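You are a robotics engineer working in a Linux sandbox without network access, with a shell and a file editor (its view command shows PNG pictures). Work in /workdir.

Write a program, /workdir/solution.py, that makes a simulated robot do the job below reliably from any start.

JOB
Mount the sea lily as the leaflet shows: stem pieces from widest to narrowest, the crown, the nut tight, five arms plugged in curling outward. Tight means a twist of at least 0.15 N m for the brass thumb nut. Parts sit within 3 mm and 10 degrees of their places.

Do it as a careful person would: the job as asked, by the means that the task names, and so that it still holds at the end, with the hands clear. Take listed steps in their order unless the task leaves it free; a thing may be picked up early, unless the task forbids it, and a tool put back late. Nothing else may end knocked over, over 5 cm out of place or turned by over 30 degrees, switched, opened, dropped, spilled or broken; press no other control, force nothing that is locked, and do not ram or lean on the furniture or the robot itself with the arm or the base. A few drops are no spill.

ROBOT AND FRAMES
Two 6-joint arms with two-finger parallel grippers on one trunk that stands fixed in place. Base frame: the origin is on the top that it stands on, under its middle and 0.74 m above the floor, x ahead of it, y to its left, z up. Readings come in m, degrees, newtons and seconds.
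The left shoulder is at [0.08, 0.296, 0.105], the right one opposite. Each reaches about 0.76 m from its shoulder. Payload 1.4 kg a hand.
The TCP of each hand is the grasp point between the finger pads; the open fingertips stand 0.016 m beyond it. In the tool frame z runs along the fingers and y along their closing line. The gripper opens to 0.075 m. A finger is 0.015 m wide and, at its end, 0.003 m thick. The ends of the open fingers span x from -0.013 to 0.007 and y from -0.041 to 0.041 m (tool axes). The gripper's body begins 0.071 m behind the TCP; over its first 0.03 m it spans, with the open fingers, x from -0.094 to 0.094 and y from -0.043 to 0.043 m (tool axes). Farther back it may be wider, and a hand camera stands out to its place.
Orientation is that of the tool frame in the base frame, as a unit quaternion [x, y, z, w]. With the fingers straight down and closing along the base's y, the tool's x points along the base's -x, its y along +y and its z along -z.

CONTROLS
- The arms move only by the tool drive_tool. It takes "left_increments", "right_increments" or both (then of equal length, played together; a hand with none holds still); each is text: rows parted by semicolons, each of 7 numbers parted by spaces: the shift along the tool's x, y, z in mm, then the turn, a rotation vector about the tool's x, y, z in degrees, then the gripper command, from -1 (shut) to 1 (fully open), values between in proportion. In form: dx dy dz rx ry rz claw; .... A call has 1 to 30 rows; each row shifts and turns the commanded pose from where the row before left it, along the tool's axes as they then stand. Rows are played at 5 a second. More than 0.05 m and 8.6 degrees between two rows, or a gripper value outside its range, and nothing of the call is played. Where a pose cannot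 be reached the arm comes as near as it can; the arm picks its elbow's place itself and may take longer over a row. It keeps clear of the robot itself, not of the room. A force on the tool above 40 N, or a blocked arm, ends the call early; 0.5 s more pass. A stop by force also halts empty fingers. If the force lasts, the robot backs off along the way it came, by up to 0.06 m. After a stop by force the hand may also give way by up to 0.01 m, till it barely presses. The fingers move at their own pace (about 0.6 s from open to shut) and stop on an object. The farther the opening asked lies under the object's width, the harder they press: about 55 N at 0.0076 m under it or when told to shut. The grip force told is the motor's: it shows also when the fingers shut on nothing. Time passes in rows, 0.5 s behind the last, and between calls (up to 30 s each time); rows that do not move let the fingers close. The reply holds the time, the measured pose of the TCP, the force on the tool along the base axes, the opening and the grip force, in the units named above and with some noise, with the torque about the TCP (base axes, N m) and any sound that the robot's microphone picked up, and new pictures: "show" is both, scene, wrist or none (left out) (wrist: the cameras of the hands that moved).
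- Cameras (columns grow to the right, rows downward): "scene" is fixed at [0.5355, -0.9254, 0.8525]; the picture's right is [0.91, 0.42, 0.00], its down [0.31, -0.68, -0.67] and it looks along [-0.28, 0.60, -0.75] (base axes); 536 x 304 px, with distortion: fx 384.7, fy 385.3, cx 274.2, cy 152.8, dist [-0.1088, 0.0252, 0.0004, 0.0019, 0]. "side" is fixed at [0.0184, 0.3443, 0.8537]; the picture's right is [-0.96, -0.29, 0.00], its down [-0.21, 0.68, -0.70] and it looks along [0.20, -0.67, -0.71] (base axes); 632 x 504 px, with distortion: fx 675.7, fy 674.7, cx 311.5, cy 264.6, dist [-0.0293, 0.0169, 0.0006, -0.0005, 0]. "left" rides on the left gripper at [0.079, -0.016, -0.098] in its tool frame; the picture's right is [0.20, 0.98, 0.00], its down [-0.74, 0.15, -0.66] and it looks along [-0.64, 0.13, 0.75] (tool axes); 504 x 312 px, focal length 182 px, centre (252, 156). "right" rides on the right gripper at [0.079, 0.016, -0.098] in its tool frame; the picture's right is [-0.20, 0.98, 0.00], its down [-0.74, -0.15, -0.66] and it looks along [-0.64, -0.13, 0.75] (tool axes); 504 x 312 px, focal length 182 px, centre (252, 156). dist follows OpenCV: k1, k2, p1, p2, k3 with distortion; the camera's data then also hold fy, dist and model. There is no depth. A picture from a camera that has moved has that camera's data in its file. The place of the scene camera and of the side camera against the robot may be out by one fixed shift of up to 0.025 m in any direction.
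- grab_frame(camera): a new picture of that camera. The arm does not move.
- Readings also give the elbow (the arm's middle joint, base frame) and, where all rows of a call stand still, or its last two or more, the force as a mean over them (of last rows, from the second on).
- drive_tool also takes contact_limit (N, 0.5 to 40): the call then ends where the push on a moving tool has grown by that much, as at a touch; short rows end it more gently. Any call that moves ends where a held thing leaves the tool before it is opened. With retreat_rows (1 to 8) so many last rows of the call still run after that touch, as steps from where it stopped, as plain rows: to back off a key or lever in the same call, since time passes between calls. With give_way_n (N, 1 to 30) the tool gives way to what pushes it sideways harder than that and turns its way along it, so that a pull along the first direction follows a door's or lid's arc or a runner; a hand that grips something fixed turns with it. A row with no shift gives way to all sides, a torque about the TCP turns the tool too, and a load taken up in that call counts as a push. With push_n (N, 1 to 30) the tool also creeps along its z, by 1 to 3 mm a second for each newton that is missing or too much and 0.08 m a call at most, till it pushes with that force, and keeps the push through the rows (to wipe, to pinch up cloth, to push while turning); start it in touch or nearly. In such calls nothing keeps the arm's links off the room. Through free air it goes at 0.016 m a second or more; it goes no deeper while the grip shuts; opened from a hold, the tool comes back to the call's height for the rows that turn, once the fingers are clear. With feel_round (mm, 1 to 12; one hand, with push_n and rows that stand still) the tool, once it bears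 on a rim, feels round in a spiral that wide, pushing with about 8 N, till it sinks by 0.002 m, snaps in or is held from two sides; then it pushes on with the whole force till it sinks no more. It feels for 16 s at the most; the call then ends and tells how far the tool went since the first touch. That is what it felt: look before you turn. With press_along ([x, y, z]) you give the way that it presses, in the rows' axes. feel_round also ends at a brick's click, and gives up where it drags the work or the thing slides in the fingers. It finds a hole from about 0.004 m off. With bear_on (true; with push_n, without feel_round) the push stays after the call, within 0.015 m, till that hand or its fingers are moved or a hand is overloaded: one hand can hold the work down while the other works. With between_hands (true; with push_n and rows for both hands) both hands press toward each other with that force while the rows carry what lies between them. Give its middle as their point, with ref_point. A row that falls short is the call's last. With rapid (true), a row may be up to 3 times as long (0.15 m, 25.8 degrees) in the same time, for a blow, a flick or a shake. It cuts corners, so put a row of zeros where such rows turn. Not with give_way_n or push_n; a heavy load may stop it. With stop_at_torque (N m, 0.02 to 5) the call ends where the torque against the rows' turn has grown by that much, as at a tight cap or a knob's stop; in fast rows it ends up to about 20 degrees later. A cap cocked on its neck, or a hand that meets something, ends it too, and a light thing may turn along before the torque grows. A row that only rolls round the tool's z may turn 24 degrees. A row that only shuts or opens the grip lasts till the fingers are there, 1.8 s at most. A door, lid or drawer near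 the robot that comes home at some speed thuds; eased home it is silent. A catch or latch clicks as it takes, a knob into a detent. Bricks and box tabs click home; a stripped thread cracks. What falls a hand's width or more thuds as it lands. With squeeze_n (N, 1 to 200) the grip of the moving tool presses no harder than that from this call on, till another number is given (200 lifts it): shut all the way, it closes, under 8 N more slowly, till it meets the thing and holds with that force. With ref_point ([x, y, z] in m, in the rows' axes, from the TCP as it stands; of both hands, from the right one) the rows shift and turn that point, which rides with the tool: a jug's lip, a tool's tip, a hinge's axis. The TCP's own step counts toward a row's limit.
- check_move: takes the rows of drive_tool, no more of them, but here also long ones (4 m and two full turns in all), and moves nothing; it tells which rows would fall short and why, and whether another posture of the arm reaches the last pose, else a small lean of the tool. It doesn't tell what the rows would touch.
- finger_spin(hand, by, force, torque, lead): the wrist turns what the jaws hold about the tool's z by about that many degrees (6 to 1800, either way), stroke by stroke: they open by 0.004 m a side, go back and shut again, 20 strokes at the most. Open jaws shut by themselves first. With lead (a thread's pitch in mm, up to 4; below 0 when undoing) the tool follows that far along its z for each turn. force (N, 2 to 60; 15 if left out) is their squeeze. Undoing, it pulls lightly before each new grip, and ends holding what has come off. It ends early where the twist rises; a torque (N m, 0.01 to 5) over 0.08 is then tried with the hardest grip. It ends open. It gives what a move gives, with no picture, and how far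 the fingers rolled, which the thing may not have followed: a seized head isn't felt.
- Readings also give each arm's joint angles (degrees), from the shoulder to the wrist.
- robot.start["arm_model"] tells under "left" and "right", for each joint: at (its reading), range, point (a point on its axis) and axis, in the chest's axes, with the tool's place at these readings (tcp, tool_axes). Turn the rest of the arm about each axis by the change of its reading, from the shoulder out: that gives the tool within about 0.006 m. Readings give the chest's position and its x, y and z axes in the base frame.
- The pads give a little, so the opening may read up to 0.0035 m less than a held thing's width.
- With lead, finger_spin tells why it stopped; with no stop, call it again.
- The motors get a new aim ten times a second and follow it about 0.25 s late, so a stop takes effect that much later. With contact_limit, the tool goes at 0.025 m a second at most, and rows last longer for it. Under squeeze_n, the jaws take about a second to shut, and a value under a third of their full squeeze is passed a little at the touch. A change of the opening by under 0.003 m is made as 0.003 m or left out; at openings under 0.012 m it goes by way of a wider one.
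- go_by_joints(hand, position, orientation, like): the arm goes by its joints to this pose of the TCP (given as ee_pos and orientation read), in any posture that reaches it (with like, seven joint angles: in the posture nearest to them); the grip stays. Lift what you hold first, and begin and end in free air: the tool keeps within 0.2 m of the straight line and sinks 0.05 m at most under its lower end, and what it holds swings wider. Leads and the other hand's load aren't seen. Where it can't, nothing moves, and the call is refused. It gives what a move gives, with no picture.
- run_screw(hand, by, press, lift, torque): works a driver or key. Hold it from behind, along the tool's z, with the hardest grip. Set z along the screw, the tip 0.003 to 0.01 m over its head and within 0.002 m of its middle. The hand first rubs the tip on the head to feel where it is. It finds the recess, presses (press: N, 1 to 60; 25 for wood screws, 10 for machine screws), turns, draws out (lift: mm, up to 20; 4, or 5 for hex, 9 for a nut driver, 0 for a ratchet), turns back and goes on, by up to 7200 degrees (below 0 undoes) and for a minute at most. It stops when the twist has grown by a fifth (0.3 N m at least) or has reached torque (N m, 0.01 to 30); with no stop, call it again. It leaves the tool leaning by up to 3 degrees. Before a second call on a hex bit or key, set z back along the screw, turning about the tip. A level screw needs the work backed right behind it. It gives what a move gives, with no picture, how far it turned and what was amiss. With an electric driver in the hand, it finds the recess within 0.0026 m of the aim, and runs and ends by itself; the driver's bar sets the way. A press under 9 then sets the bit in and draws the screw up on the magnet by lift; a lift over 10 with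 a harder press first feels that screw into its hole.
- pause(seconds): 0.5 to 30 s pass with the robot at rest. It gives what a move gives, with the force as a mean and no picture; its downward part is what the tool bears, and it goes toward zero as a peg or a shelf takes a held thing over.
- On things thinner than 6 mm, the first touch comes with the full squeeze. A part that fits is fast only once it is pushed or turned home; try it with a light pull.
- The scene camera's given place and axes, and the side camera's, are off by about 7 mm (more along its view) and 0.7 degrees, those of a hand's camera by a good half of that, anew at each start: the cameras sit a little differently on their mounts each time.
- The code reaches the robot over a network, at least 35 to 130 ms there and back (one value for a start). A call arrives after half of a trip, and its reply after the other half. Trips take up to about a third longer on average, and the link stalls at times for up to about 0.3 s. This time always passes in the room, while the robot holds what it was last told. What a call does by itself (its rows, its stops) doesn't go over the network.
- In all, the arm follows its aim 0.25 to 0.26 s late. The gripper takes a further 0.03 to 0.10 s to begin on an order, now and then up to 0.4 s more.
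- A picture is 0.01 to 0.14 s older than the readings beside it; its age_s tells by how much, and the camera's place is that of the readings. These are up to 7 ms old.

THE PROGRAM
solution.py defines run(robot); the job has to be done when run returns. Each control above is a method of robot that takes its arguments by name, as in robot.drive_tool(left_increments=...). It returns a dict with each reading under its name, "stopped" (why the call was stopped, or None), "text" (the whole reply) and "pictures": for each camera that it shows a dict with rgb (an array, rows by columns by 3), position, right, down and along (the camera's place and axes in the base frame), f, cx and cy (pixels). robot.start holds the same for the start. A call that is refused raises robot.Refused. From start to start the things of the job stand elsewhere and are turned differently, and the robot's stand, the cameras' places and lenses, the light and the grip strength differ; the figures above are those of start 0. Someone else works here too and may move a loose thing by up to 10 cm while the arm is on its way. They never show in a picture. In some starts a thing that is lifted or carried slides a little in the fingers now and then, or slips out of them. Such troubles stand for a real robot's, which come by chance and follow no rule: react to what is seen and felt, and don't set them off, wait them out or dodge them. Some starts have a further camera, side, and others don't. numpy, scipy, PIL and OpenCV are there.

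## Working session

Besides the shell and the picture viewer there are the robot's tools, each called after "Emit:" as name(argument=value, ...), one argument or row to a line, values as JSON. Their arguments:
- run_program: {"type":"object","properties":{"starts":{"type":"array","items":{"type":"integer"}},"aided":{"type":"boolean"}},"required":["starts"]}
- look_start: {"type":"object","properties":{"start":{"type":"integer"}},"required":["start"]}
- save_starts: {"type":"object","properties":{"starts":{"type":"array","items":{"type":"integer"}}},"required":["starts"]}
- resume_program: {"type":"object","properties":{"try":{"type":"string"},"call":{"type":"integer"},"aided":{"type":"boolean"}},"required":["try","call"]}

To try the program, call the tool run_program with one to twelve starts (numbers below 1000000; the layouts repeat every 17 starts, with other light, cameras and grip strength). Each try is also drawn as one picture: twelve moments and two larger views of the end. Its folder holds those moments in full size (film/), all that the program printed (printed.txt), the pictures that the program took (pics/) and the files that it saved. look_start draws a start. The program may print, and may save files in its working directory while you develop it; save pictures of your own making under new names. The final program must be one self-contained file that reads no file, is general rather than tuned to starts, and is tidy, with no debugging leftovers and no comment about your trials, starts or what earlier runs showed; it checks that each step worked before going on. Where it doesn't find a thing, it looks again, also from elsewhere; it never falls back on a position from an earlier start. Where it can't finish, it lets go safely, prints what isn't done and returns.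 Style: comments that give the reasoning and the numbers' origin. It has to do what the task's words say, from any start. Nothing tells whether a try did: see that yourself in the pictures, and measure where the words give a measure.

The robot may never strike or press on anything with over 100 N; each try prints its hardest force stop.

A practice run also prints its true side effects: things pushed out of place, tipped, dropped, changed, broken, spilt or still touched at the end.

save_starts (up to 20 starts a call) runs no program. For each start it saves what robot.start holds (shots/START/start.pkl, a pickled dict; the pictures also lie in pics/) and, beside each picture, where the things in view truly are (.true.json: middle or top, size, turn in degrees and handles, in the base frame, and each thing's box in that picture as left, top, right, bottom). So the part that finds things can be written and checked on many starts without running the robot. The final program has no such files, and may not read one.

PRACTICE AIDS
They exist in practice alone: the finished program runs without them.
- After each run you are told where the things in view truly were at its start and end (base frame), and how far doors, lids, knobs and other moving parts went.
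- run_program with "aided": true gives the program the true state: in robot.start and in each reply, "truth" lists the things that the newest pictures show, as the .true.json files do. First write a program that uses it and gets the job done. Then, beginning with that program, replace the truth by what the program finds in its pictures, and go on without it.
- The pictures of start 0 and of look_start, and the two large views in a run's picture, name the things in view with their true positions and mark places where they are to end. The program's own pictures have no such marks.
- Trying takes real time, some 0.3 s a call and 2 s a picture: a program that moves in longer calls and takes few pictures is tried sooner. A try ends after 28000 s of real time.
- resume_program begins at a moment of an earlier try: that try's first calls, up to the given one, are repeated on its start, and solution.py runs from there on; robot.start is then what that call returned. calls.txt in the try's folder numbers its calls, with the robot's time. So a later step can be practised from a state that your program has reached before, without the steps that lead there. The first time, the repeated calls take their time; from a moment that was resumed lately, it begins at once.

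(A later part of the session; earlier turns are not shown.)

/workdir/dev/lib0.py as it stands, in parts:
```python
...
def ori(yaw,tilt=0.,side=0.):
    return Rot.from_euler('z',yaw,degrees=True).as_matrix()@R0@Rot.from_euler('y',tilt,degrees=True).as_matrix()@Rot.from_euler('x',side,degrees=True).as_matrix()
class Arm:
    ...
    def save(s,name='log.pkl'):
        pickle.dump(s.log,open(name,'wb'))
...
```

View /workdir/runs/003_start3/film.png

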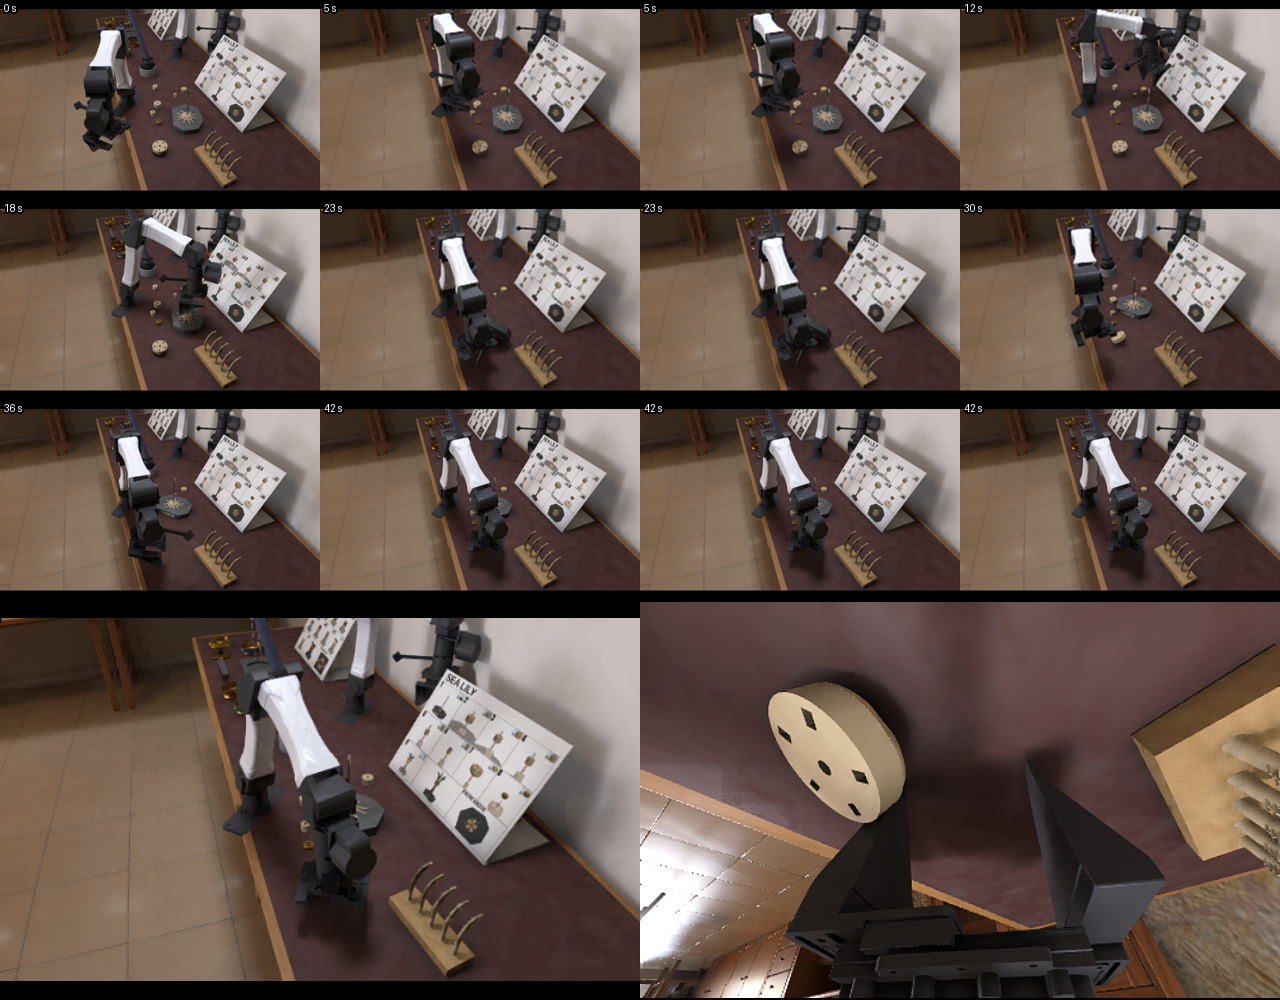

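```bash
cd /workdir; cat > dev/mont.py <<'E'
import sys
from PIL import Image, ImageDraw
def mont(files,out,cols=3,scale=1.0,rot=False,crop=None):
    ims=[]
    for f in files:
        i=Image.open(f).convert('RGB')
        if crop: i=i.crop(crop)
        if rot: i=i.rotate(180)
        i=i.resize((int(i.size[0]*scale),int(i.size[1]*scale)),Image.BICUBIC)
        ImageDraw.Draw(i).text((3,3),f.split('/')[-1],fill=(0,255,0))
        ims.append(i)
    W=max(i.size[0] for i in ims);H=max(i.size[1] for i in ims)
    M=Image.new('RGB',(W*cols,H*((len(ims)+cols-1)//cols)))
    for k,i in enumerate(ims): M.paste(i,((k%cols)*W,(k//cols)*H))
    M.save(out)
if __name__=='__main__':
    import argparse
    a=argparse.ArgumentParser(); a.add_argument('files',nargs='+'); a.add_argument('-c',type=int,default=3); a.add_argument('-s',type=float,default=1); a.add_argument('-r',action='store_true'); a.add_argument('-o',default='/workdir/pics/v.png'); a.add_argument('--crop',default=None)
    x=a.parse_args(); mont(x.files,x.o,x.c,x.s,x.r,tuple(map(int,x.crop.split(','))) if x.crop else None)
E
cd runs/003_start3/pics; python3 /workdir/dev/mont.py 007_right.png 009_right.png 011_right.png 012_right.png 013_right.png 023_right.png -c 2 -s 1.6 -r
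```

```text
(no output)
```

View /workdir/pics/v.png

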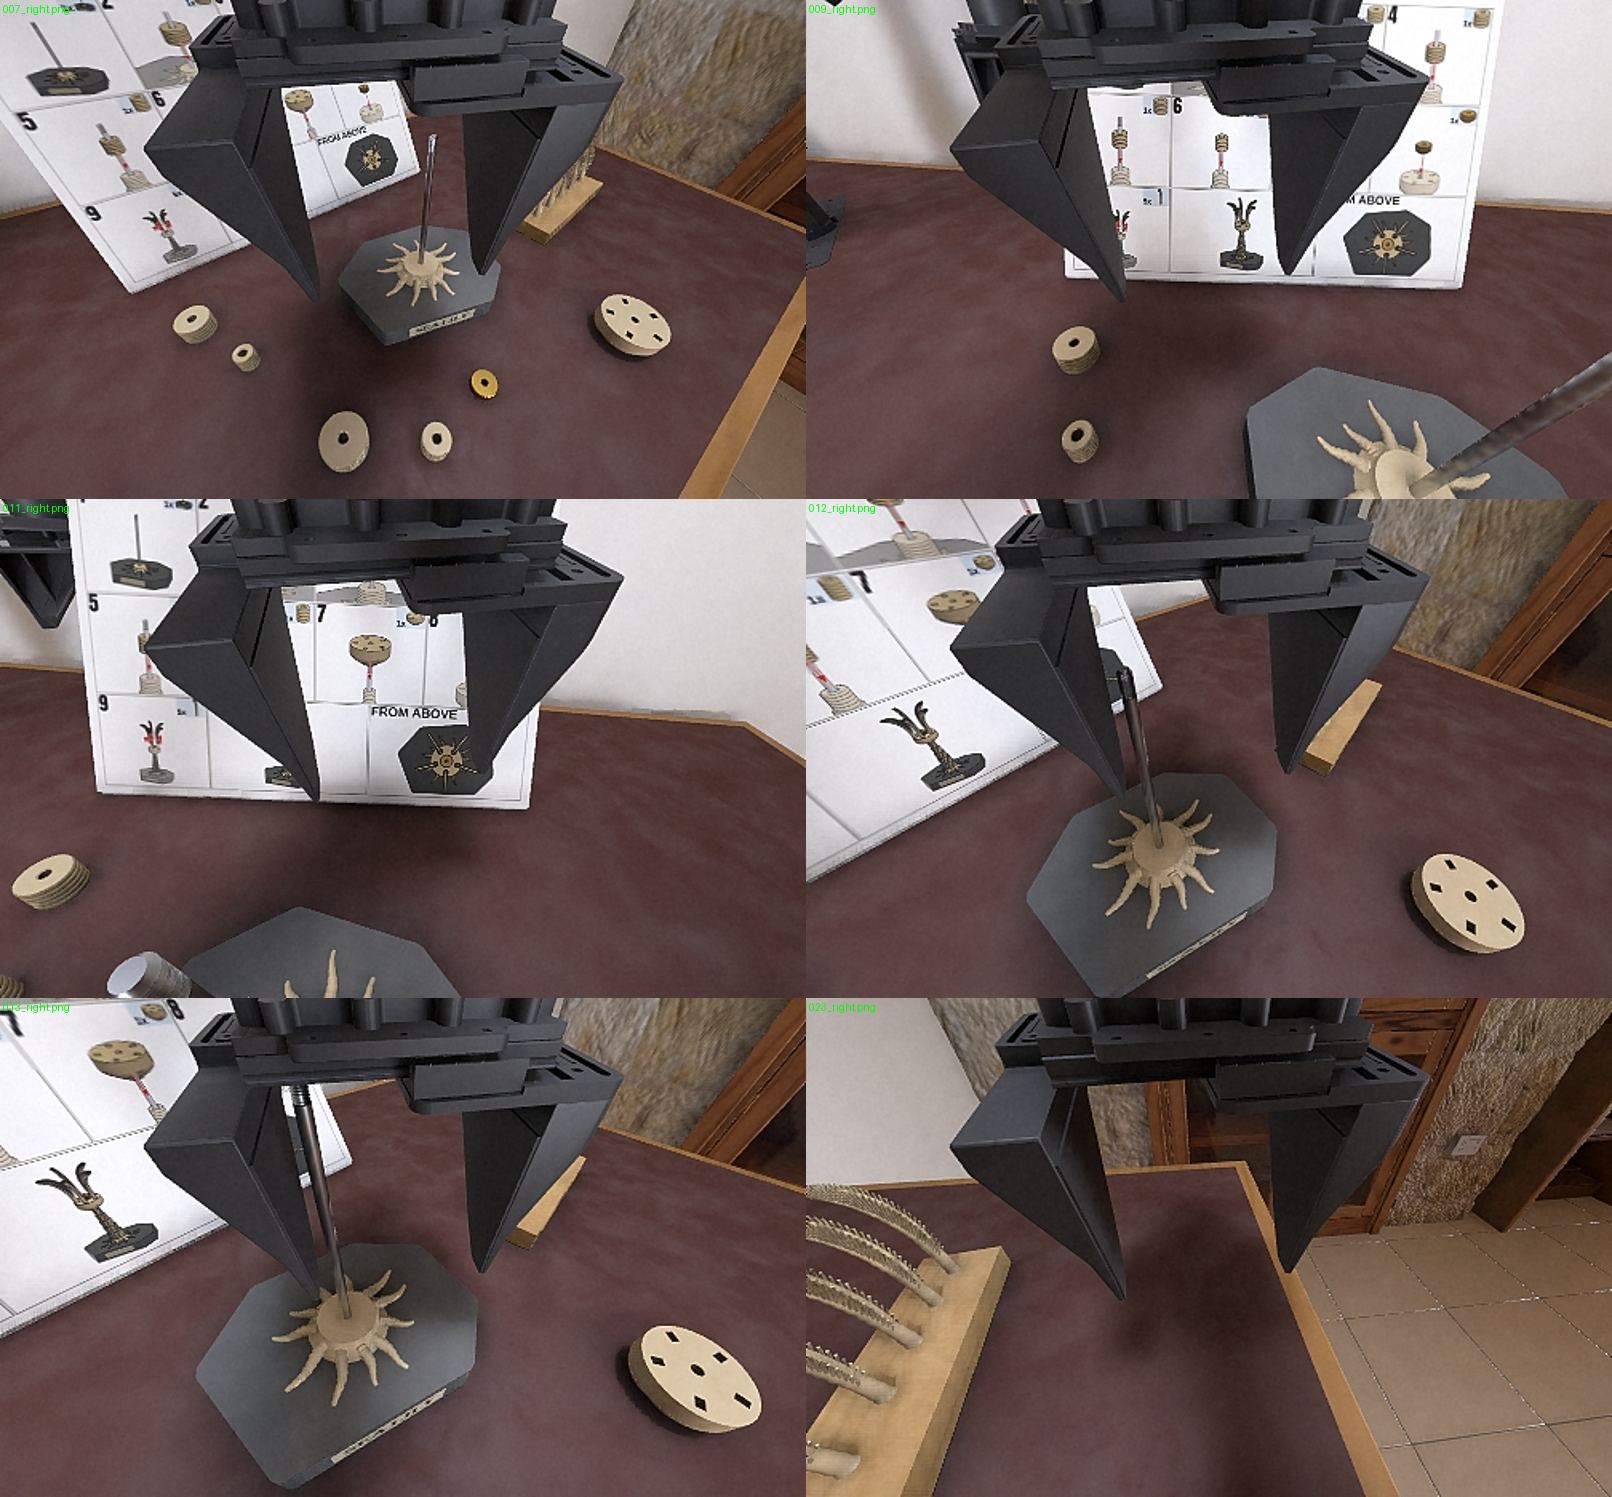

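```bash
cd /workdir/dev; cat > kin.py <<'E'
import numpy as np
from scipy.spatial.transform import Rotation as Rot
IDX=[0,1,3,4,5,6]
class Kin:
    def __init__(s,start,hand='right'):
        m=start['arm_model'][hand]; c=np.array(start['chest position'])
        s.at=np.array(m['at'])[IDX]; s.rng=np.array(m['range'])[IDX]
        s.pt=np.array(m['point'])[IDX]+c; s.ax=np.array(m['axis'])[IDX]; s.ax/=np.linalg.norm(s.ax,axis=1)[:,None]
        s.p0=np.array(m['tcp'])+c; s.R0=Rot.from_matrix(np.array(m['tool_axes']).T).as_matrix()
    def fk(s,q,jac=False):
        R=np.eye(3);t=np.zeros(3);A=[];P=[]
        for k in range(6):
            A.append(R@s.ax[k]);P.append(R@s.pt[k]+t)
            Rk=Rot.from_rotvec(s.ax[k]*np.radians(q[k]-s.at[k])).as_matrix()
            t=t+R@(s.pt[k]-Rk@s.pt[k]);R=R@Rk
        p=R@s.p0+t;Rt=R@s.R0
        if jac:
            A=np.array(A);P=np.array(P)
            return p,Rt,np.vstack([np.cross(A,p-P).T,A.T]),P
        return p,Rt
    def ik(s,p,R,q0=None):
        q=np.array(q0 if q0 is not None else [np.degrees(np.arctan2(p[1]+.3,p[0]-.06)),15,85,70,90,0],float)
        for i in range(60):
            pp,RR,J,_=s.fk(q,True)
            e=np.r_[p-pp,Rot.from_matrix(R@RR.T).as_rotvec()]
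            if np.abs(e).max()<1e-6: return q
            d=np.degrees(J.T@np.linalg.solve(J@J.T+1e-5*np.eye(6),e))
            q+=d*min(1,25/np.abs(d).max())
        return None
    def margin(s,q):
        return -99 if q is None else np.minimum(q-s.rng[:,0],s.rng[:,1]-q).min()
E
python3 - <<'E'
import pickle,numpy as np,sys
sys.path.insert(0,'/workdir/dev')
from kin import *
from lib0 import ori
L=pickle.load(open('/workdir/runs/003_start3/log.pkl','rb'))
K=Kin(L[0]['reply'])
for l in L[::3]:
    r=l['reply']
    if 'right_ee_pos' not in r: continue
    p,R=K.fk(np.array(r['right_joint angles'])[IDX])
    print(((p-r['right_ee_pos'])*1000).round(1),(Rot.from_matrix(R)*Rot.from_quat(r['right_orientation']).inv()).as_rotvec(degrees=True).round(2))
print(K.fk([0,0,90,90,90,0],True)[3].round(4),K.fk([0,0,90,90,90,0])[0])
for r in (0.12,0.16,0.2,0.26,0.3,0.36,0.45,0.55,0.65,0.7):
    o=[]
    for yaw,tilt in ((0,0),(0,-3),(0,-6),(0,-10),(0,-20),(0,-30),(0,-45),(45,-20),(45,-35),(90,20),(90,35),(90,45)):
        zs=[z for z in np.arange(0,0.4,0.005) if K.margin(K.ik(np.array([0.06+r,-0.3,z]),ori(yaw,tilt)))>0.5]
        o.append('%3d-%3d'%(zs[0]*1000,zs[-1]*1000) if zs else '  --   ')
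    print(r,' | '.join(o))
print(ori(0,-20))
E
```

```text
[-0.  -0.3 -0.1] [ 0.05 -0.08 -0.06]
[-0.3  0.2 -0.3] [ 0.04  0.07 -0.05]
[0.1 0.2 0.1] [ 0.11  0.01 -0.02]
[-0.2 -0.4 -0.6] [0.01 0.1  0.04]
[-0.1  0.3 -0.1] [ 0.03 -0.02 -0.03]
[0.3 0.1 0. ] [-0.1  -0.12  0.04]
[ 0.2 -0.1  0.2] [-0.04 -0.1   0.02]
[ 0.2 -0.1 -0.3] [-0.02 -0.03 -0.02]
[[ 0.06   -0.3001  0.064 ]
 [ 0.08   -0.3001  0.1049]
 [ 0.08   -0.3001  0.3689]
 [ 0.3249 -0.3001  0.429 ]
 [ 0.3645 -0.3001  0.3549]
 [ 0.325  -0.3001  0.3197]] [ 0.28095099 -0.30004014  0.18861671]
0.12   0-155 |   0-160 |   0-170 |   0-175 |   0-205 |   0-240 |  30-305 |   0-175 |   0-160 |   0-125 |   0-115 |   0-110
0.16   0-170 |   0-175 |   0-185 |   0-195 |   0-230 |   0-265 |   0-335 |   0-200 |   0-215 |   0-145 |   0-130 |   0-120
0.2   0-175 |   0-185 |   0-195 |   0-210 |   0-245 |   0-285 |   0-355 |   0-220 |   0-245 |   0-160 |   0-145 |   0-130
0.26   0-175 |   0-185 |   0-195 |   0-215 |   0-255 |   0-300 |   0-370 |   0-230 |   0-270 |   0-170 |   0-155 |   0-140
0.3   0-165 |   0-180 |   0-190 |   0-210 |   0-255 |   0-305 |   0-375 |   0-230 |   0-275 |   0-165 |   0-155 |   0-140
0.36   0-135 |   0-155 |   0-170 |   0-190 |   0-245 |   0-295 |   0-370 |   0-215 |   0-270 |   0-155 |   0-140 |   0-125
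0.45   0- 45 |   0- 75 |   0- 95 |   0-125 |   0-190 |   0-250 |   0-330 |   0-165 |   0-235 |   0- 95 |   0- 80 |   0- 55
0.55   --    |   --    |   --    |   --    |   0- 25 |   0-130 |   0-240 |   --    |   0-110 |   --    |   --    |   --   
0.65   --    |   --    |   --    |   --    |   --    |   --    |   0- 60 |   --    |   --    |   --    |   --    |   --   
0.7   --    |   --    |   --    |   --    |   --    |   --    |   --    |   --    |   --    |   --    |   --    |   --   
[[-0.93969262  0.          0.34202014]
 [ 0.          1.          0.        ]
 [-0.34202014  0.         -0.93969262]]
```

```bash
cd /workdir/dev; cat > lib1.py <<'E'
import numpy as np, pickle, cv2, time
from scipy.spatial.transform import Rotation as Rot
IDX=[0,1,3,4,5,6]
R0=np.diag([-1.,1,-1])
def rv(v): return cv2.Rodrigues(np.asarray(v,float))[0]
def ori(yaw,lean=0.,side=0.):
    return rv([0,0,np.radians(yaw)])@R0@rv([0,-np.radians(lean),0])@rv([np.radians(side),0,0])
def logR(R): return Rot.from_matrix(R).as_rotvec()
class Kin:
    def __init__(s,start,hand='right'):
        m=start['arm_model'][hand]; c=np.array(start['chest position'])
        s.at=np.array(m['at'])[IDX]; s.rng=np.array(m['range'])[IDX]
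        s.pt=np.array(m['point'])[IDX]+c; s.ax=np.array(m['axis'])[IDX]; s.ax/=np.linalg.norm(s.ax,axis=1)[:,None]
        s.p0=np.array(m['tcp'])+c; s.R0=Rot.from_matrix(np.array(m['tool_axes']).T).as_matrix()
        s.sg=s.ax[0,2]
    def fk(s,q,jac=False):
        R=np.eye(3);t=np.zeros(3);A=[];P=[]
        for k in range(6):
            A.append(R@s.ax[k]);P.append(R@s.pt[k]+t)
            Rk=rv(s.ax[k]*np.radians(q[k]-s.at[k]))
            t=t+R@(s.pt[k]-Rk@s.pt[k]);R=R@Rk
        p=R@s.p0+t;Rt=R@s.R0
        if jac:
            A=np.array(A);P=np.array(P)
            return p,Rt,np.vstack([np.cross(A,p-P).T,A.T]),P
        return p,Rt
    def ik(s,p,R,q0=None):
        q=np.array(q0 if q0 is not None else [s.sg*np.degrees(np.arctan2(p[1]-s.pt[0,1],p[0]-s.pt[0,0])),15,85,60,90,0],float)
        for i in range(60):
            pp,RR,J,_=s.fk(q,True)
            e=np.r_[p-pp,logR(R@RR.T)]
            if np.abs(e).max()<1e-6: return q
            d=np.degrees(J.T@np.linalg.solve(J@J.T+1e-5*np.eye(6),e))
            q+=d*min(1,25/np.abs(d).max())
        return None
    def margin(s,q):
        return -99 if q is None else np.minimum(q-s.rng[:,0],s.rng[:,1]-q).min()
class Arm:
    def __init__(s,robot,hand='right',start=None):
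        s.r=robot; s.h=hand; s.last=robot.start; s.log=[]; s.claw=1. if s.last[hand+'_width']>0.07 else -1.
        s.K=Kin(start or robot.start,hand)
        s.p,s.R=s.meas()
        s.rec('start',robot.start)
    def meas(s):
        return np.array(s.last[s.h+'_ee_pos'],float),Rot.from_quat(s.last[s.h+'_orientation']).as_matrix()
    def rec(s,tag,r):
        s.log.append(dict(tag=tag,reply=dict(r),state={k:v for k,v in s.last.items() if k not in('pictures','truth')},cp=s.p.copy(),cR=s.R.copy()))
    def path(s,p,R,step,turn,joint):
        qa=s.K.ik(s.p,s.R); qb=s.K.ik(p,R)
        if s.K.margin(qb)<0: raise ValueError('unreachable %s %s'%(p,qb))
        w=logR(s.R.T@R)
        n=max(1,int(np.ceil(max(np.linalg.norm(p-s.p)/step,np.degrees(np.linalg.norm(w))/turn))))
        P=[(s.p+(p-s.p)*t,s.R@rv(w*t)) for t in np.arange(1,n+1)/n]
        if not joint and all(s.K.margin(s.K.ik(*x))>=min(0,s.K.margin(qa)) for x in P): return P
        while True:
            P=[s.K.fk(qa+(qb-qa)*t) for t in np.arange(n+1)/n]
            if all(np.linalg.norm(a[0]-b[0])<=step*1.2 and np.degrees(np.linalg.norm(logR(a[1].T@b[1])))<=8.2 for a,b in zip(P,P[1:])): return P[1:-1]+[(p,R)]
            n+=1
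    def play(s,P,tag='',quiet=False,**kw):
        for i in range(0,len(P),30):
            rows=[]
            for p,R in P[i:i+30]:
                rows.append([*(s.R.T@(p-s.p)*1000),*np.degrees(logR(s.R.T@R)),s.claw]); s.p,s.R=np.array(p,float),R
            k=dict(kw)
            if i+30<len(P): k.pop('show',None)
            r=s.r.drive_tool(**{s.h+'_increments':';'.join(' '.join('%.4f'%v for v in x) for x in rows)},**k); s.last=r
            s.rec(tag,r)
            if not quiet: s.say(tag)
            if r['stopped'] or 'out of reach' in r['text']:
                s.p,s.R=s.meas(); break
        return r
    def say(s,tag):
        r=s.last; mp,mR=s.meas()
        extra=[l for l in r['text'].split('\n') if not l.startswith(('left_','right_','time','chest','right joints allow','left joints allow'))]
        print(tag,'t=%.1f'%r['time'],'at',mp.round(4),'err',((mp-s.p)*1000).round(1),np.degrees(logR(mR@s.R.T)).round(1),'F',r[s.h+'_ft_force'],'w',r[s.h+'_width'],r[s.h+'_grasp_force'],*extra)
    def go(s,p=None,R=None,tag='',still=0,step=0.03,turn=7.,joint=False,**kw):
        p=s.p if p is None else np.array(p,float); R=s.R if R is None else R
        return s.play(s.path(p,R,step,turn,joint)+[(p,R)]*still,tag,**kw)
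    def fine(s,p,R,tag='',n=3,**kw):
        p=np.array(p,float)
        s.go(p,R,tag,quiet=True,**kw)
        for i in range(n):
            mp,mR=s.meas()
            if np.linalg.norm(mp-p)<0.0006: break
            s.go(s.p+(p-mp),s.R,tag,quiet=True)
        print(tag,'fine',i,((s.meas()[0]-p)*1000).round(1))
    def grip(s,w,tag='grip',**kw):
        s.claw=float(np.clip(w/0.075*2-1,-1,1)); return s.play([(s.p,s.R)]*2,tag,**kw)
    def pic(s,tag='',cam=None):
        r=s.r.grab_frame(camera=cam or s.h); s.rec(tag,r); return r
    def save(s,name='log.pkl'):
        pickle.dump(s.log,open(name,'wb'))
def truth(r,name):
    return [t for t in r['truth'] if t['name']==name]
def tr(r,name):
    return [(t['centre'],t['yaw'],t['tilt']) for t in r['truth'] if name in t['name']]
def U(a): return np.array([np.cos(np.radians(a)),np.sin(np.radians(a)),0])
Z=np.array([0,0,1.])
E
cat > e2.py <<'E'
def run(robot):
    a=Arm(robot)
    def look(p,R,tag):
        try: a.go(p,R,tag=tag,show='wrist',still=2)
        except ValueError as e: print(tag,e)
    try:
        a.go([0.19,-0.6,0.15],ori(-30,5),tag='up')
        look([0.22,-0.45,0.16],ori(-30,5),'v')
        look([0.22,-0.3,0.16],ori(0,5),'v')
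        look([0.2,-0.2,0.16],ori(40,5),'v')
        look([0.24,-0.28,0.22],ori(0,25),'v')
        B=np.array([0.368,-0.284,0])
        for yaw,lean,z in ((3,15,0.205),(3,25,0.21),(3,35,0.21),(-35,30,0.21),(-60,40,0.21),(40,30,0.21),(60,40,0.21),(3,25,0.24)):
            look(B+Z*z,ori(yaw,lean),'rod')
        a.go([0.31,-0.45,0.2],ori(-30,20))
        C=np.array([0.34,-0.496,0])
        for yaw,lean,z in ((-35,0,0.06),(-35,20,0.06),(-80,-10,0.06),(-120,0,0.06),(20,-15,0.06),(-35,-15,0.07)):
            look(C+Z*z,ori(yaw,lean),'crown')
        for yaw,lean,z in ((-15,0,0.04),(-15,-20,0.04),(-15,20,0.04)):
            look([0.261,-0.358,z],ori(yaw,lean),'nut')
        for yaw,lean,z in ((15,0,0.045),(15,-15,0.045),(15,20,0.045)):
            look([0.199,-0.253,z],ori(yaw,lean),'piece')
        a.go([0.25,-0.42,0.08],ori(-30,10))
        A=np.array([0.508,-0.415,0])-U(54)*0.017
        look(A+Z*0.07-U(-36)*0.06,ori(-36,30),'arms')
        look(A+Z*0.05-U(-36)*0.025,ori(-36,35),'arms')
        a.go(A+Z*0.13-U(-36)*0.025,ori(-36,35))
        look(A+Z*0.135,ori(-20,25),'arms')
        look(A+Z*0.135,ori(20,35),'arms')
        look(A+Z*0.135+U(-36)*0.05,ori(30,45),'arms')
        look(A+Z*0.135,ori(-60,35),'arms')
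        a.go(A+Z*0.13-U(-36)*0.03,ori(-36,35))
        a.grip(0.03)
        look(A+Z*0.045-U(-36)*0.03,ori(-36,35),'arms')
        a.pic('s','side')
        a.grip(0.0,show='wrist')
    finally:
        a.save()
E
cat lib1.py e2.py > ../solution.py
```

```text
(no output)
```

Emit:
run_program(
  starts=[3],
  aided=true,
)

```text
start 3: the program ran to its end; ended at 75 s after 38 calls; force stops 1, the hardest at 40 N; side effects: none; picture: runs/004_start3/film.png
truly, at the start (base frame, m): sea lily base middle [0.368, -0.284, 0.088], turned -60.0 degrees; widest stem piece middle [0.199, -0.253, 0.01], turned -48.0 degrees; wide stem piece middle [0.266, -0.081, 0.01], turned -29.0 degrees; middling stem piece middle [0.118, -0.127, 0.01], turned -41.0 degrees; narrow stem piece middle [0.211, -0.32, 0.01], turned -9.0 degrees; narrowest stem piece middle [0.244, -0.147, 0.01], turned -44.0 degrees; sea lily crown middle [0.34, -0.496, 0.015], turned -49.0 degrees; feathery arm middle [0.508, -0.415, 0.056], turned 54.0 degrees; feathery arm middle [0.535, -0.435, 0.056], turned 54.0 degrees; feathery arm middle [0.563, -0.456, 0.056], turned 54.0 degrees; feathery arm middle [0.59, -0.476, 0.056], turned 54.0 degrees; feathery arm middle [0.617, -0.496, 0.056], turned 54.0 degrees; brass thumb nut middle [0.261, -0.358, 0.006], turned -150.0 degrees; sea lily leaflet middle [0.511, -0.045, 0.133], turned -40.0 degrees; arm holder middle [0.552, -0.47, 0.011], turned -36.0 degrees
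truly, at the end (base frame, m): sea lily base middle [0.52, -0.3, 0.088], turned -148.0 degrees; widest stem piece middle [0.199, -0.253, 0.01], turned -48.0 degrees; wide stem piece middle [0.266, -0.081, 0.01], turned -29.0 degrees; middling stem piece middle [0.118, -0.127, 0.01], turned -41.0 degrees; narrow stem piece middle [0.211, -0.32, 0.01], turned -9.0 degrees; narrowest stem piece middle [0.244, -0.147, 0.01], turned -44.0 degrees; sea lily crown middle [0.34, -0.496, 0.015], turned -49.0 degrees; feathery arm middle [0.508, -0.415, 0.056], turned 54.0 degrees; feathery arm middle [0.535, -0.435, 0.056], turned 54.0 degrees; feathery arm middle [0.563, -0.456, 0.056], turned 54.0 degrees; feathery arm middle [0.59, -0.476, 0.056], turned 54.0 degrees; feathery arm middle [0.617, -0.496, 0.056], turned 54.0 degrees; brass thumb nut middle [0.261, -0.358, 0.006], turned -150.0 degrees; arm holder middle [0.552, -0.47, 0.011], turned -36.0 degrees; sea lily leaflet middle [0.511, -0.045, 0.133], turned -40.0 degrees
meet the robot's body; short by 0.019 m and 6.0 degrees)
piece t=52.4 at [ 0.1956 -0.2535  0.0461] err [-3.4 -0.5  1.1] [-0.2  0.5 -0.1] F [-0.9, -0.8, -1.3] w 0.0749 0.0
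piece t=53.6 at [ 0.1964 -0.2515  0.0461] err [-2.6  1.5  1.1] [-5.5 21.5  0.1] F [1.0, -0.8, 0.1] w 0.0749 0.1 right hand out of reach, approached as far as the arm can: row 3 (row 3: the arm would meet the robot's body; short by 0.0 m and 7.0 degrees)
 t=54.4 at [ 0.1971 -0.2529  0.0469] err [-52.9 167.1 -33.1] [ 1.9 11.7 44.4] F [-0.5, 1.3, 0.9] w 0.0749 0.1 right hand out of reach, approached as far as the arm can: row 1 (row 1: the arm would meet the robot's body; short by 0.024 m and 6.0 degrees)
arms t=57.1 at [ 0.4134 -0.3335  0.0743] err [-36.1  60.    4.3] [ 8.9  5.6 13.7] F [1.0, 0.4, -0.5] w 0.0749 0.2 stops so far: 1, the hardest at 40 N stopped in row 11 (right hand): the force on the tool passed its limit at 40 N (the readings are from after the stop); the commanded pose is now the measured one
arms t=58.9 at [ 0.4713 -0.4254  0.052 ] err [ -6.5 -11.3   2. ] [-1.8  0.3 -2. ] F [-1.5, -0.5, -0.2] w 0.0749 0.1 stops so far: 1, the hardest at 40 N
 t=60.0 at [ 0.4751 -0.4241  0.1283] err [ -2.7 -10.   -1.7] [-1.7  0.5 -2. ] F [5.0, -0.9, 1.0] w 0.0749 0.1 stops so far: 1, the hardest at 40 N
arms t=61.6 at [ 0.4923 -0.44    0.1375] err [ -5.7 -11.2   2.5] [-2.2  0.  -2.6] F [-2.4, 1.4, -0.7] w 0.0749 0.2 stops so far: 1, the hardest at 40 N
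arms t=63.8 at [ 0.4941 -0.4402  0.1347] err [ -3.9 -11.4  -0.3] [-2.1  0.4 -2.5] F [2.9, -0.9, -0.1] w 0.0749 0.0 stops so far: 1, the hardest at 40 N
arms t=65.4 at [ 0.5315 -0.4714  0.1386] err [ -7.  -13.3   3.6] [-1.9  0.2 -2.6] F [-2.4, 2.0, -0.9] w 0.0749 0.0 stops so far: 1, the hardest at 40 N
arms t=69.0 at [ 0.492  -0.4402  0.1377] err [ -6.  -11.4   2.7] [-1.9 -0.2 -2. ] F [-3.2, 0.5, -0.7] w 0.0749 0.1 stops so far: 1, the hardest at 40 N
 t=70.4 at [ 0.4705 -0.4215  0.1303] err [ -3.2 -10.4   0.3] [-1.8  0.3 -2.6] F [10.0, 0.6, 3.5] w 0.0749 0.1 stops so far: 1, the hardest at 40 N
grip t=71.8 at [ 0.4704 -0.4214  0.1294] err [ -3.3 -10.3  -0.6] [-1.6  0.4 -2.2] F [2.2, -0.4, -0.2] w 0.0304 0.0 stops so far: 1, the hardest at 40 N
arms t=73.3 at [ 0.4697 -0.4237  0.051 ] err [ -4.  -12.6   6. ] [-1.8 -0.2 -2.4] F [-0.7, 0.9, 0.1] w 0.0304 0.0 stops so far: 1, the hardest at 40 N
grip t=74.5 at [ 0.4691 -0.4232  0.0493] err [ -4.6 -12.1   4.3] [-1.8 -0.2 -2.4] F [0.8, -0.1, -0.3] w 0.0 36.6 stops so far: 1, the hardest at 40 N
```

```bash
cd /workdir/runs/004_start3; head -27 printed.txt | cut -c1-260; cd pics; ls *_right.png | wc -l; python3 /workdir/dev/mont.py $(ls *_right.png | sed -n 2,13p) -c 3 -s 1.05 -r;  python3 /workdir/dev/mont.py $(ls *_right.png | sed -n 14,40p) -c 4 -s 0.85 -r -o /workdir/pics/v2.png
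```

```text
up t=1.6 at [ 0.1916 -0.6011  0.1484] err [ 1.6 -1.1 -1.6] [-0.2  0.2  0.4] F [1.0, -1.9, 1.0] w 0.0749 0.0
v t=3.8 at [ 0.2217 -0.4519  0.1608] err [ 1.7 -1.9  0.8] [ 0.1 -0.6  0.1] F [0.2, -2.3, 1.2] w 0.0749 0.0
v t=5.9 at [ 0.2214 -0.2989  0.1608] err [1.4 1.1 0.8] [ 0.7 -0.3  0.1] F [0.4, -0.7, 1.1] w 0.0749 0.1
v t=8.1 at [ 0.1976 -0.2007  0.1601] err [-2.4 -0.7  0.1] [-0.   0.1 -0.2] F [0.1, -0.8, -2.3] w 0.0749 0.0
v t=10.5 at [ 0.2388 -0.2798  0.2181] err [-1.2  0.2 -1.9] [-0.1  0.6  0.3] F [-0.3, 0.2, -1.8] w 0.0749 0.1
rod t=12.4 at [ 0.3668 -0.2841  0.206 ] err [-1.2 -0.1  1. ] [-0.  -0.1 -0.2] F [-1.2, 0.9, -1.3] w 0.0749 0.1
rod t=13.8 at [ 0.3682 -0.285   0.21  ] err [ 0.2 -1.   0. ] [ 0.1  0.  -0.4] F [1.1, 0.0, 0.2] w 0.0749 0.1
rod t=15.2 at [ 0.3682 -0.2846  0.2099] err [ 0.2 -0.6 -0.1] [ 0.3  0.1 -0. ] F [1.7, -0.3, 1.4] w 0.0749 0.2
rod t=17.3 at [ 0.3676 -0.2842  0.2112] err [-0.4 -0.2  1.2] [ 0.3 -0.2  0.3] F [-1.6, -0.6, -1.8] w 0.0749 0.1
rod t=19.1 at [ 0.368  -0.2841  0.2109] err [ 0.  -0.1  0.9] [ 0.3 -0.3  0. ] F [-0.9, -0.8, -0.6] w 0.0749 0.2
rod t=23.1 at [ 0.3672 -0.2837  0.2117] err [-0.8  0.3  1.7] [-0.1 -0.4 -0.4] F [-1.2, 1.0, -1.1] w 0.0749 0.0
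rod t=24.9 at [ 0.3675 -0.2833  0.2105] err [-0.5  0.7  0.5] [-0.3 -0.2 -0.3] F [-1.2, 1.8, -1.9] w 0.0749 0.1
rod t=27.7 at [ 0.3684 -0.2845  0.241 ] err [ 0.4 -0.5  1. ] [ 0.5 -0.2  0. ] F [-1.1, 0.1, -1.4] w 0.0749 0.0
 t=29.7 at [ 0.3094 -0.4492  0.2   ] err [-0.6  0.8  0. ] [ 0.3  0.  -0.1] F [1.8, 0.0, 2.4] w 0.0749 0.1
crown t=31.9 at [ 0.3383 -0.4928  0.0617] err [-1.7  3.2  1.7] [ 0.3 -0.1  0.4] F [-0.8, 1.5, -0.1] w 0.0749 0.1
crown t=33.5 at [ 0.3412 -0.496   0.0606] err [1.2 0.  0.6] [0.3 0.1 0.3] F [2.9, -1.2, 0.5] w 0.0749 0.1
crown t=36.0 at [ 0.3412 -0.4964  0.0608] err [ 1.2 -0.4  0.8] [-0.2 -0.1  0.2] F [-5.5, 5.4, -1.5] w 0.0749 0.1
crown t=38.2 at [ 0.34   -0.4952  0.0594] err [ 0.   0.8 -0.6] [ 0.7 -0.1  0.1] F [0.3, -2.2, -0.5] w 0.0749 0.1
crown t=43.4 at [ 0.3395 -0.4959  0.0593] err [-0.5  0.1 -0.7] [ 0.5  0.1 -0.4] F [1.1, -1.2, -0.1] w 0.0749 0.0
crown unreachable [ 0.34  -0.496  0.07 ] [-3.49895814e+01  4.13743040e+01  6.51859143e+01  8.84392194e+01
  9.00007488e+01  9.32531393e-03]
nut t=45.5 at [ 0.2604 -0.3583  0.0405] err [-0.6 -0.3  0.5] [-0.1  0.1  0.1] F [-1.1, -0.5, -0.2] w 0.0749 0.1
nut t=47.1 at [ 0.2615 -0.3576  0.041 ] err [0.5 0.4 1. ] [-0.  -0.4 -0.2] F [-2.6, 1.1, -0.4] w 0.0749 0.0
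nut t=49.3 at [ 0.2624 -0.3575  0.0414] err [1.4 0.5 1.4] [0.1 0.2 0.1] F [1.0, 0.0, 0.3] w 0.0749 0.1
piece t=50.3 at [ 0.2545 -0.3393  0.042 ] err [ 55.5 -86.3  -3. ] [  0.4 -17.5 -24.4] F [-4.3, -1.4, -2.8] w 0.0749 0.1 right hand out of reach, approached as far as the arm can: row 2 (row 2: the arm would meet the robot's body; short by 0.019 m and 6.0 degre
piece t=52.4 at [ 0.1956 -0.2535  0.0461] err [-3.4 -0.5  1.1] [-0.2  0.5 -0.1] F [-0.9, -0.8, -1.3] w 0.0749 0.0
piece t=53.6 at [ 0.1964 -0.2515  0.0461] err [-2.6  1.5  1.1] [-5.5 21.5  0.1] F [1.0, -0.8, 0.1] w 0.0749 0.1 right hand out of reach, approached as far as the arm can: row 3 (row 3: the arm would meet the robot's body; short by 0.0 m and 7.0 degrees)
32
```

View /workdir/pics/v.png

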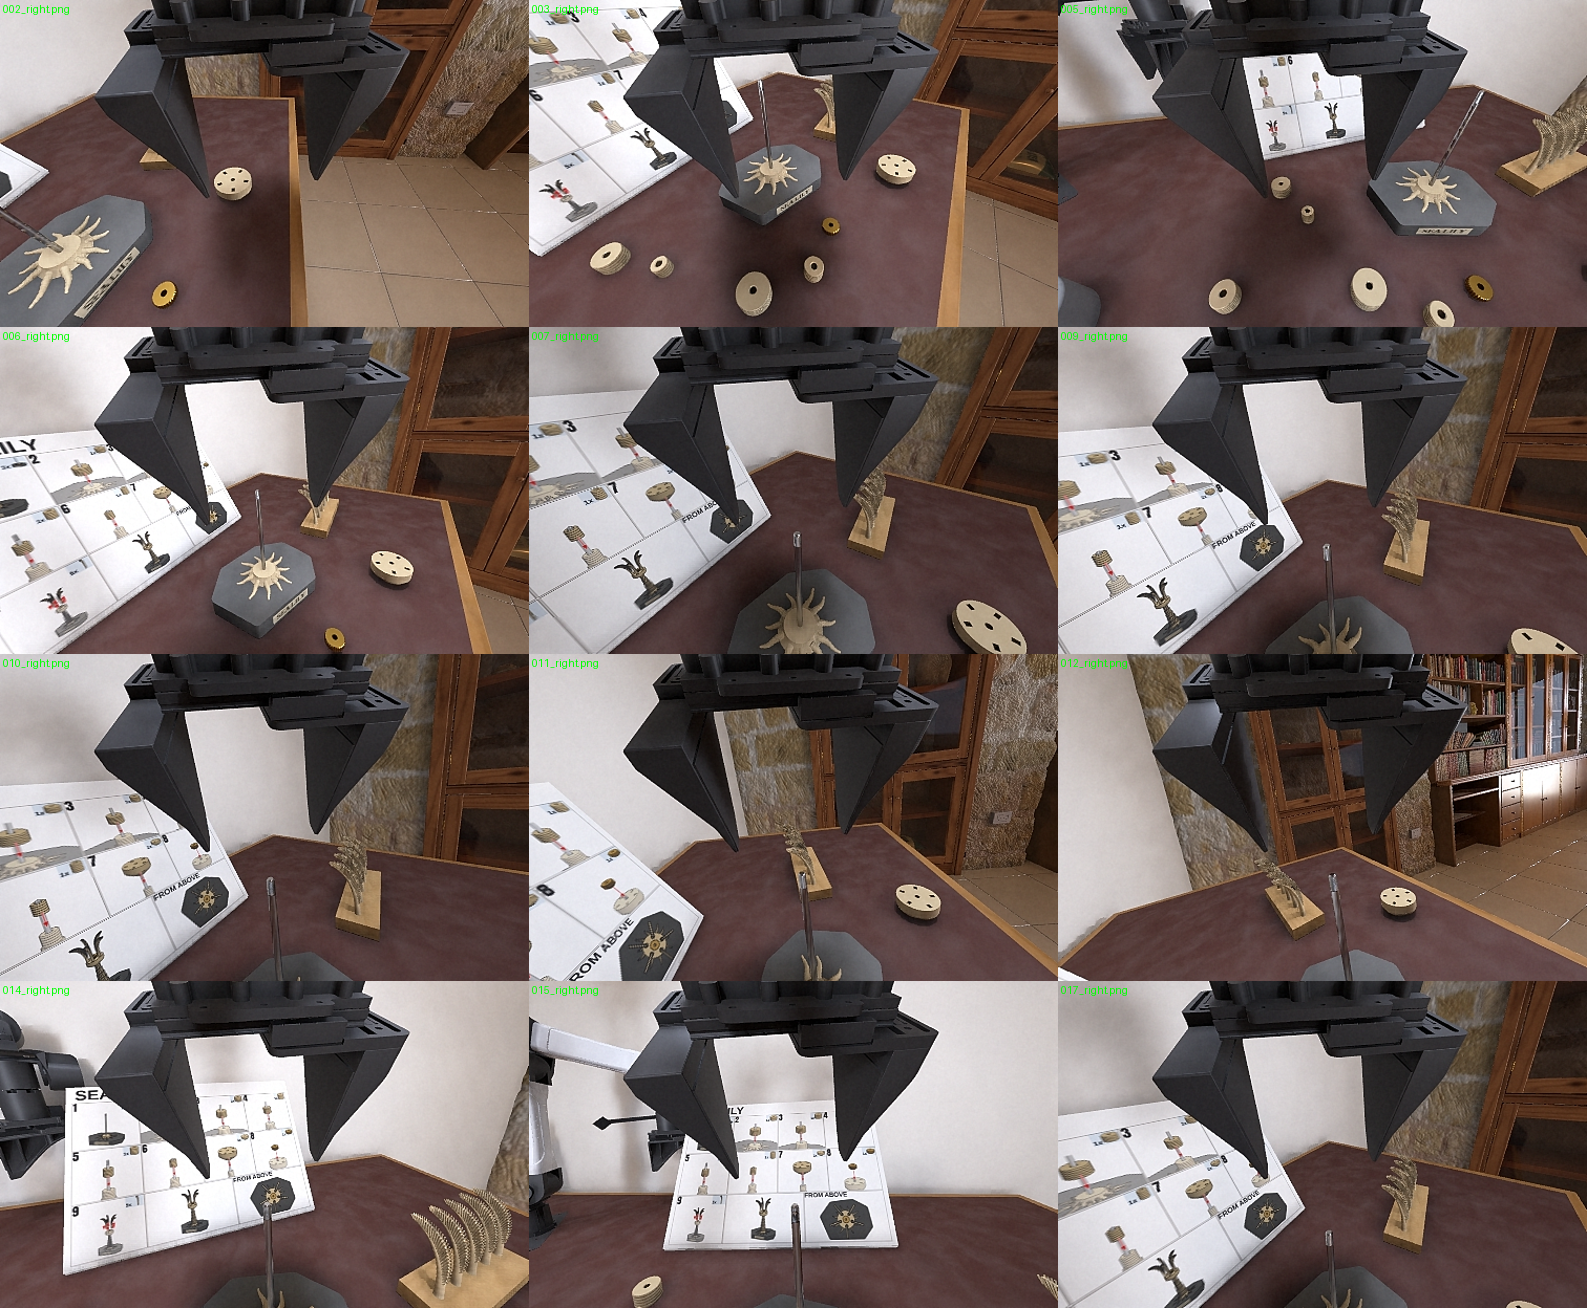

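View /workdir/pics/v2.png

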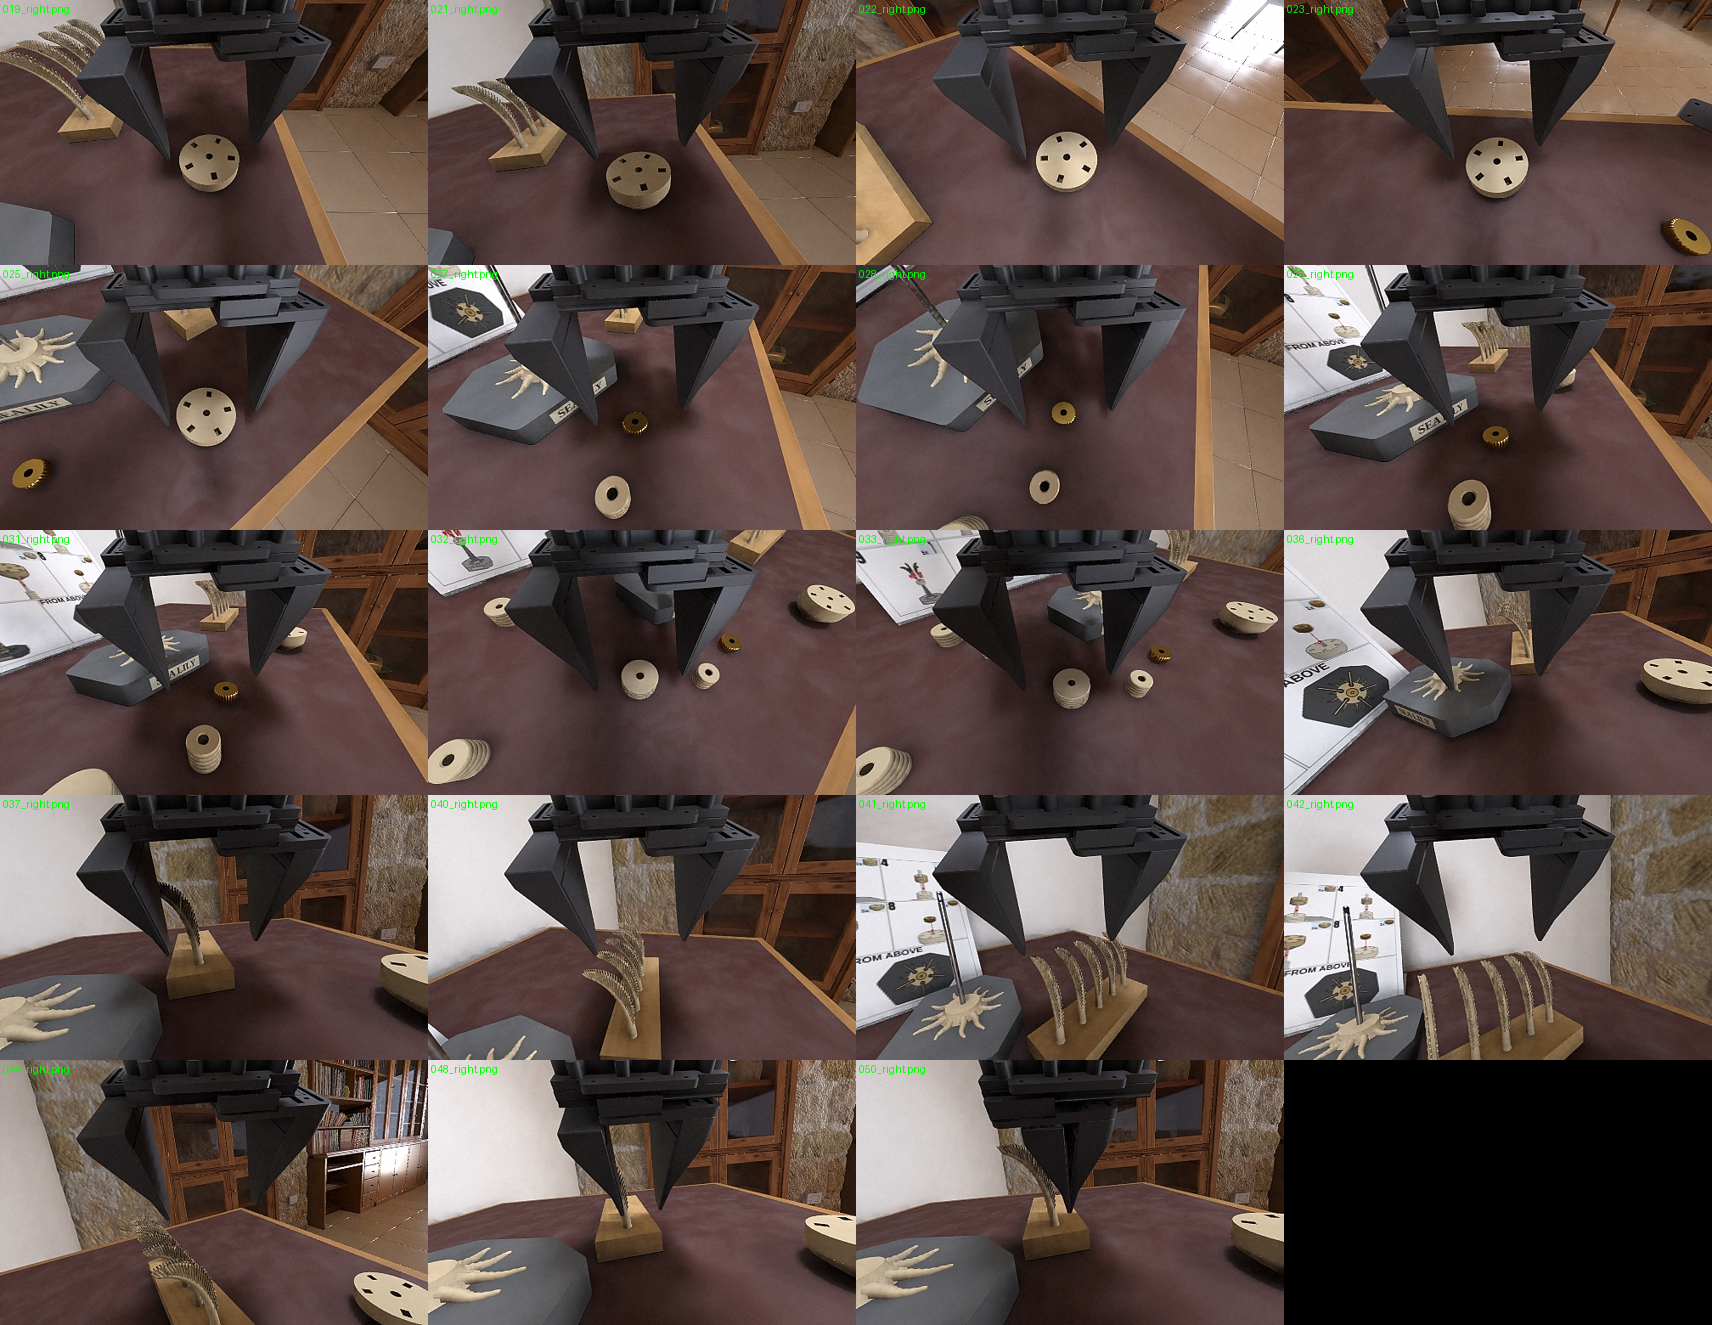

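```bash
cd /workdir/runs/004_start3/pics; python3 - <<'E'
from PIL import Image
def c(f,box,s=5):
    i=Image.open(f).rotate(180).crop(box); return i.resize((i.size[0]*s,i.size[1]*s),Image.BICUBIC)
ims=[c('050_right.png',(150,80,290,240)),c('041_right.png',(190,150,330,310)),c('042_right.png',(140,150,280,310)),c('022_right.png',(180,120,320,260)),c('007_right.png',(200,170,340,310)),c('028_right.png',(175,145,315,285))]
M=Image.new('RGB',(2100,1500))
for k,i in enumerate(ims): M.paste(i,((k%3)*700,(k//3)*800))
M.resize((1680,1200),Image.LANCZOS).save('/workdir/pics/v.png')
E
```

```text
(no output)
```

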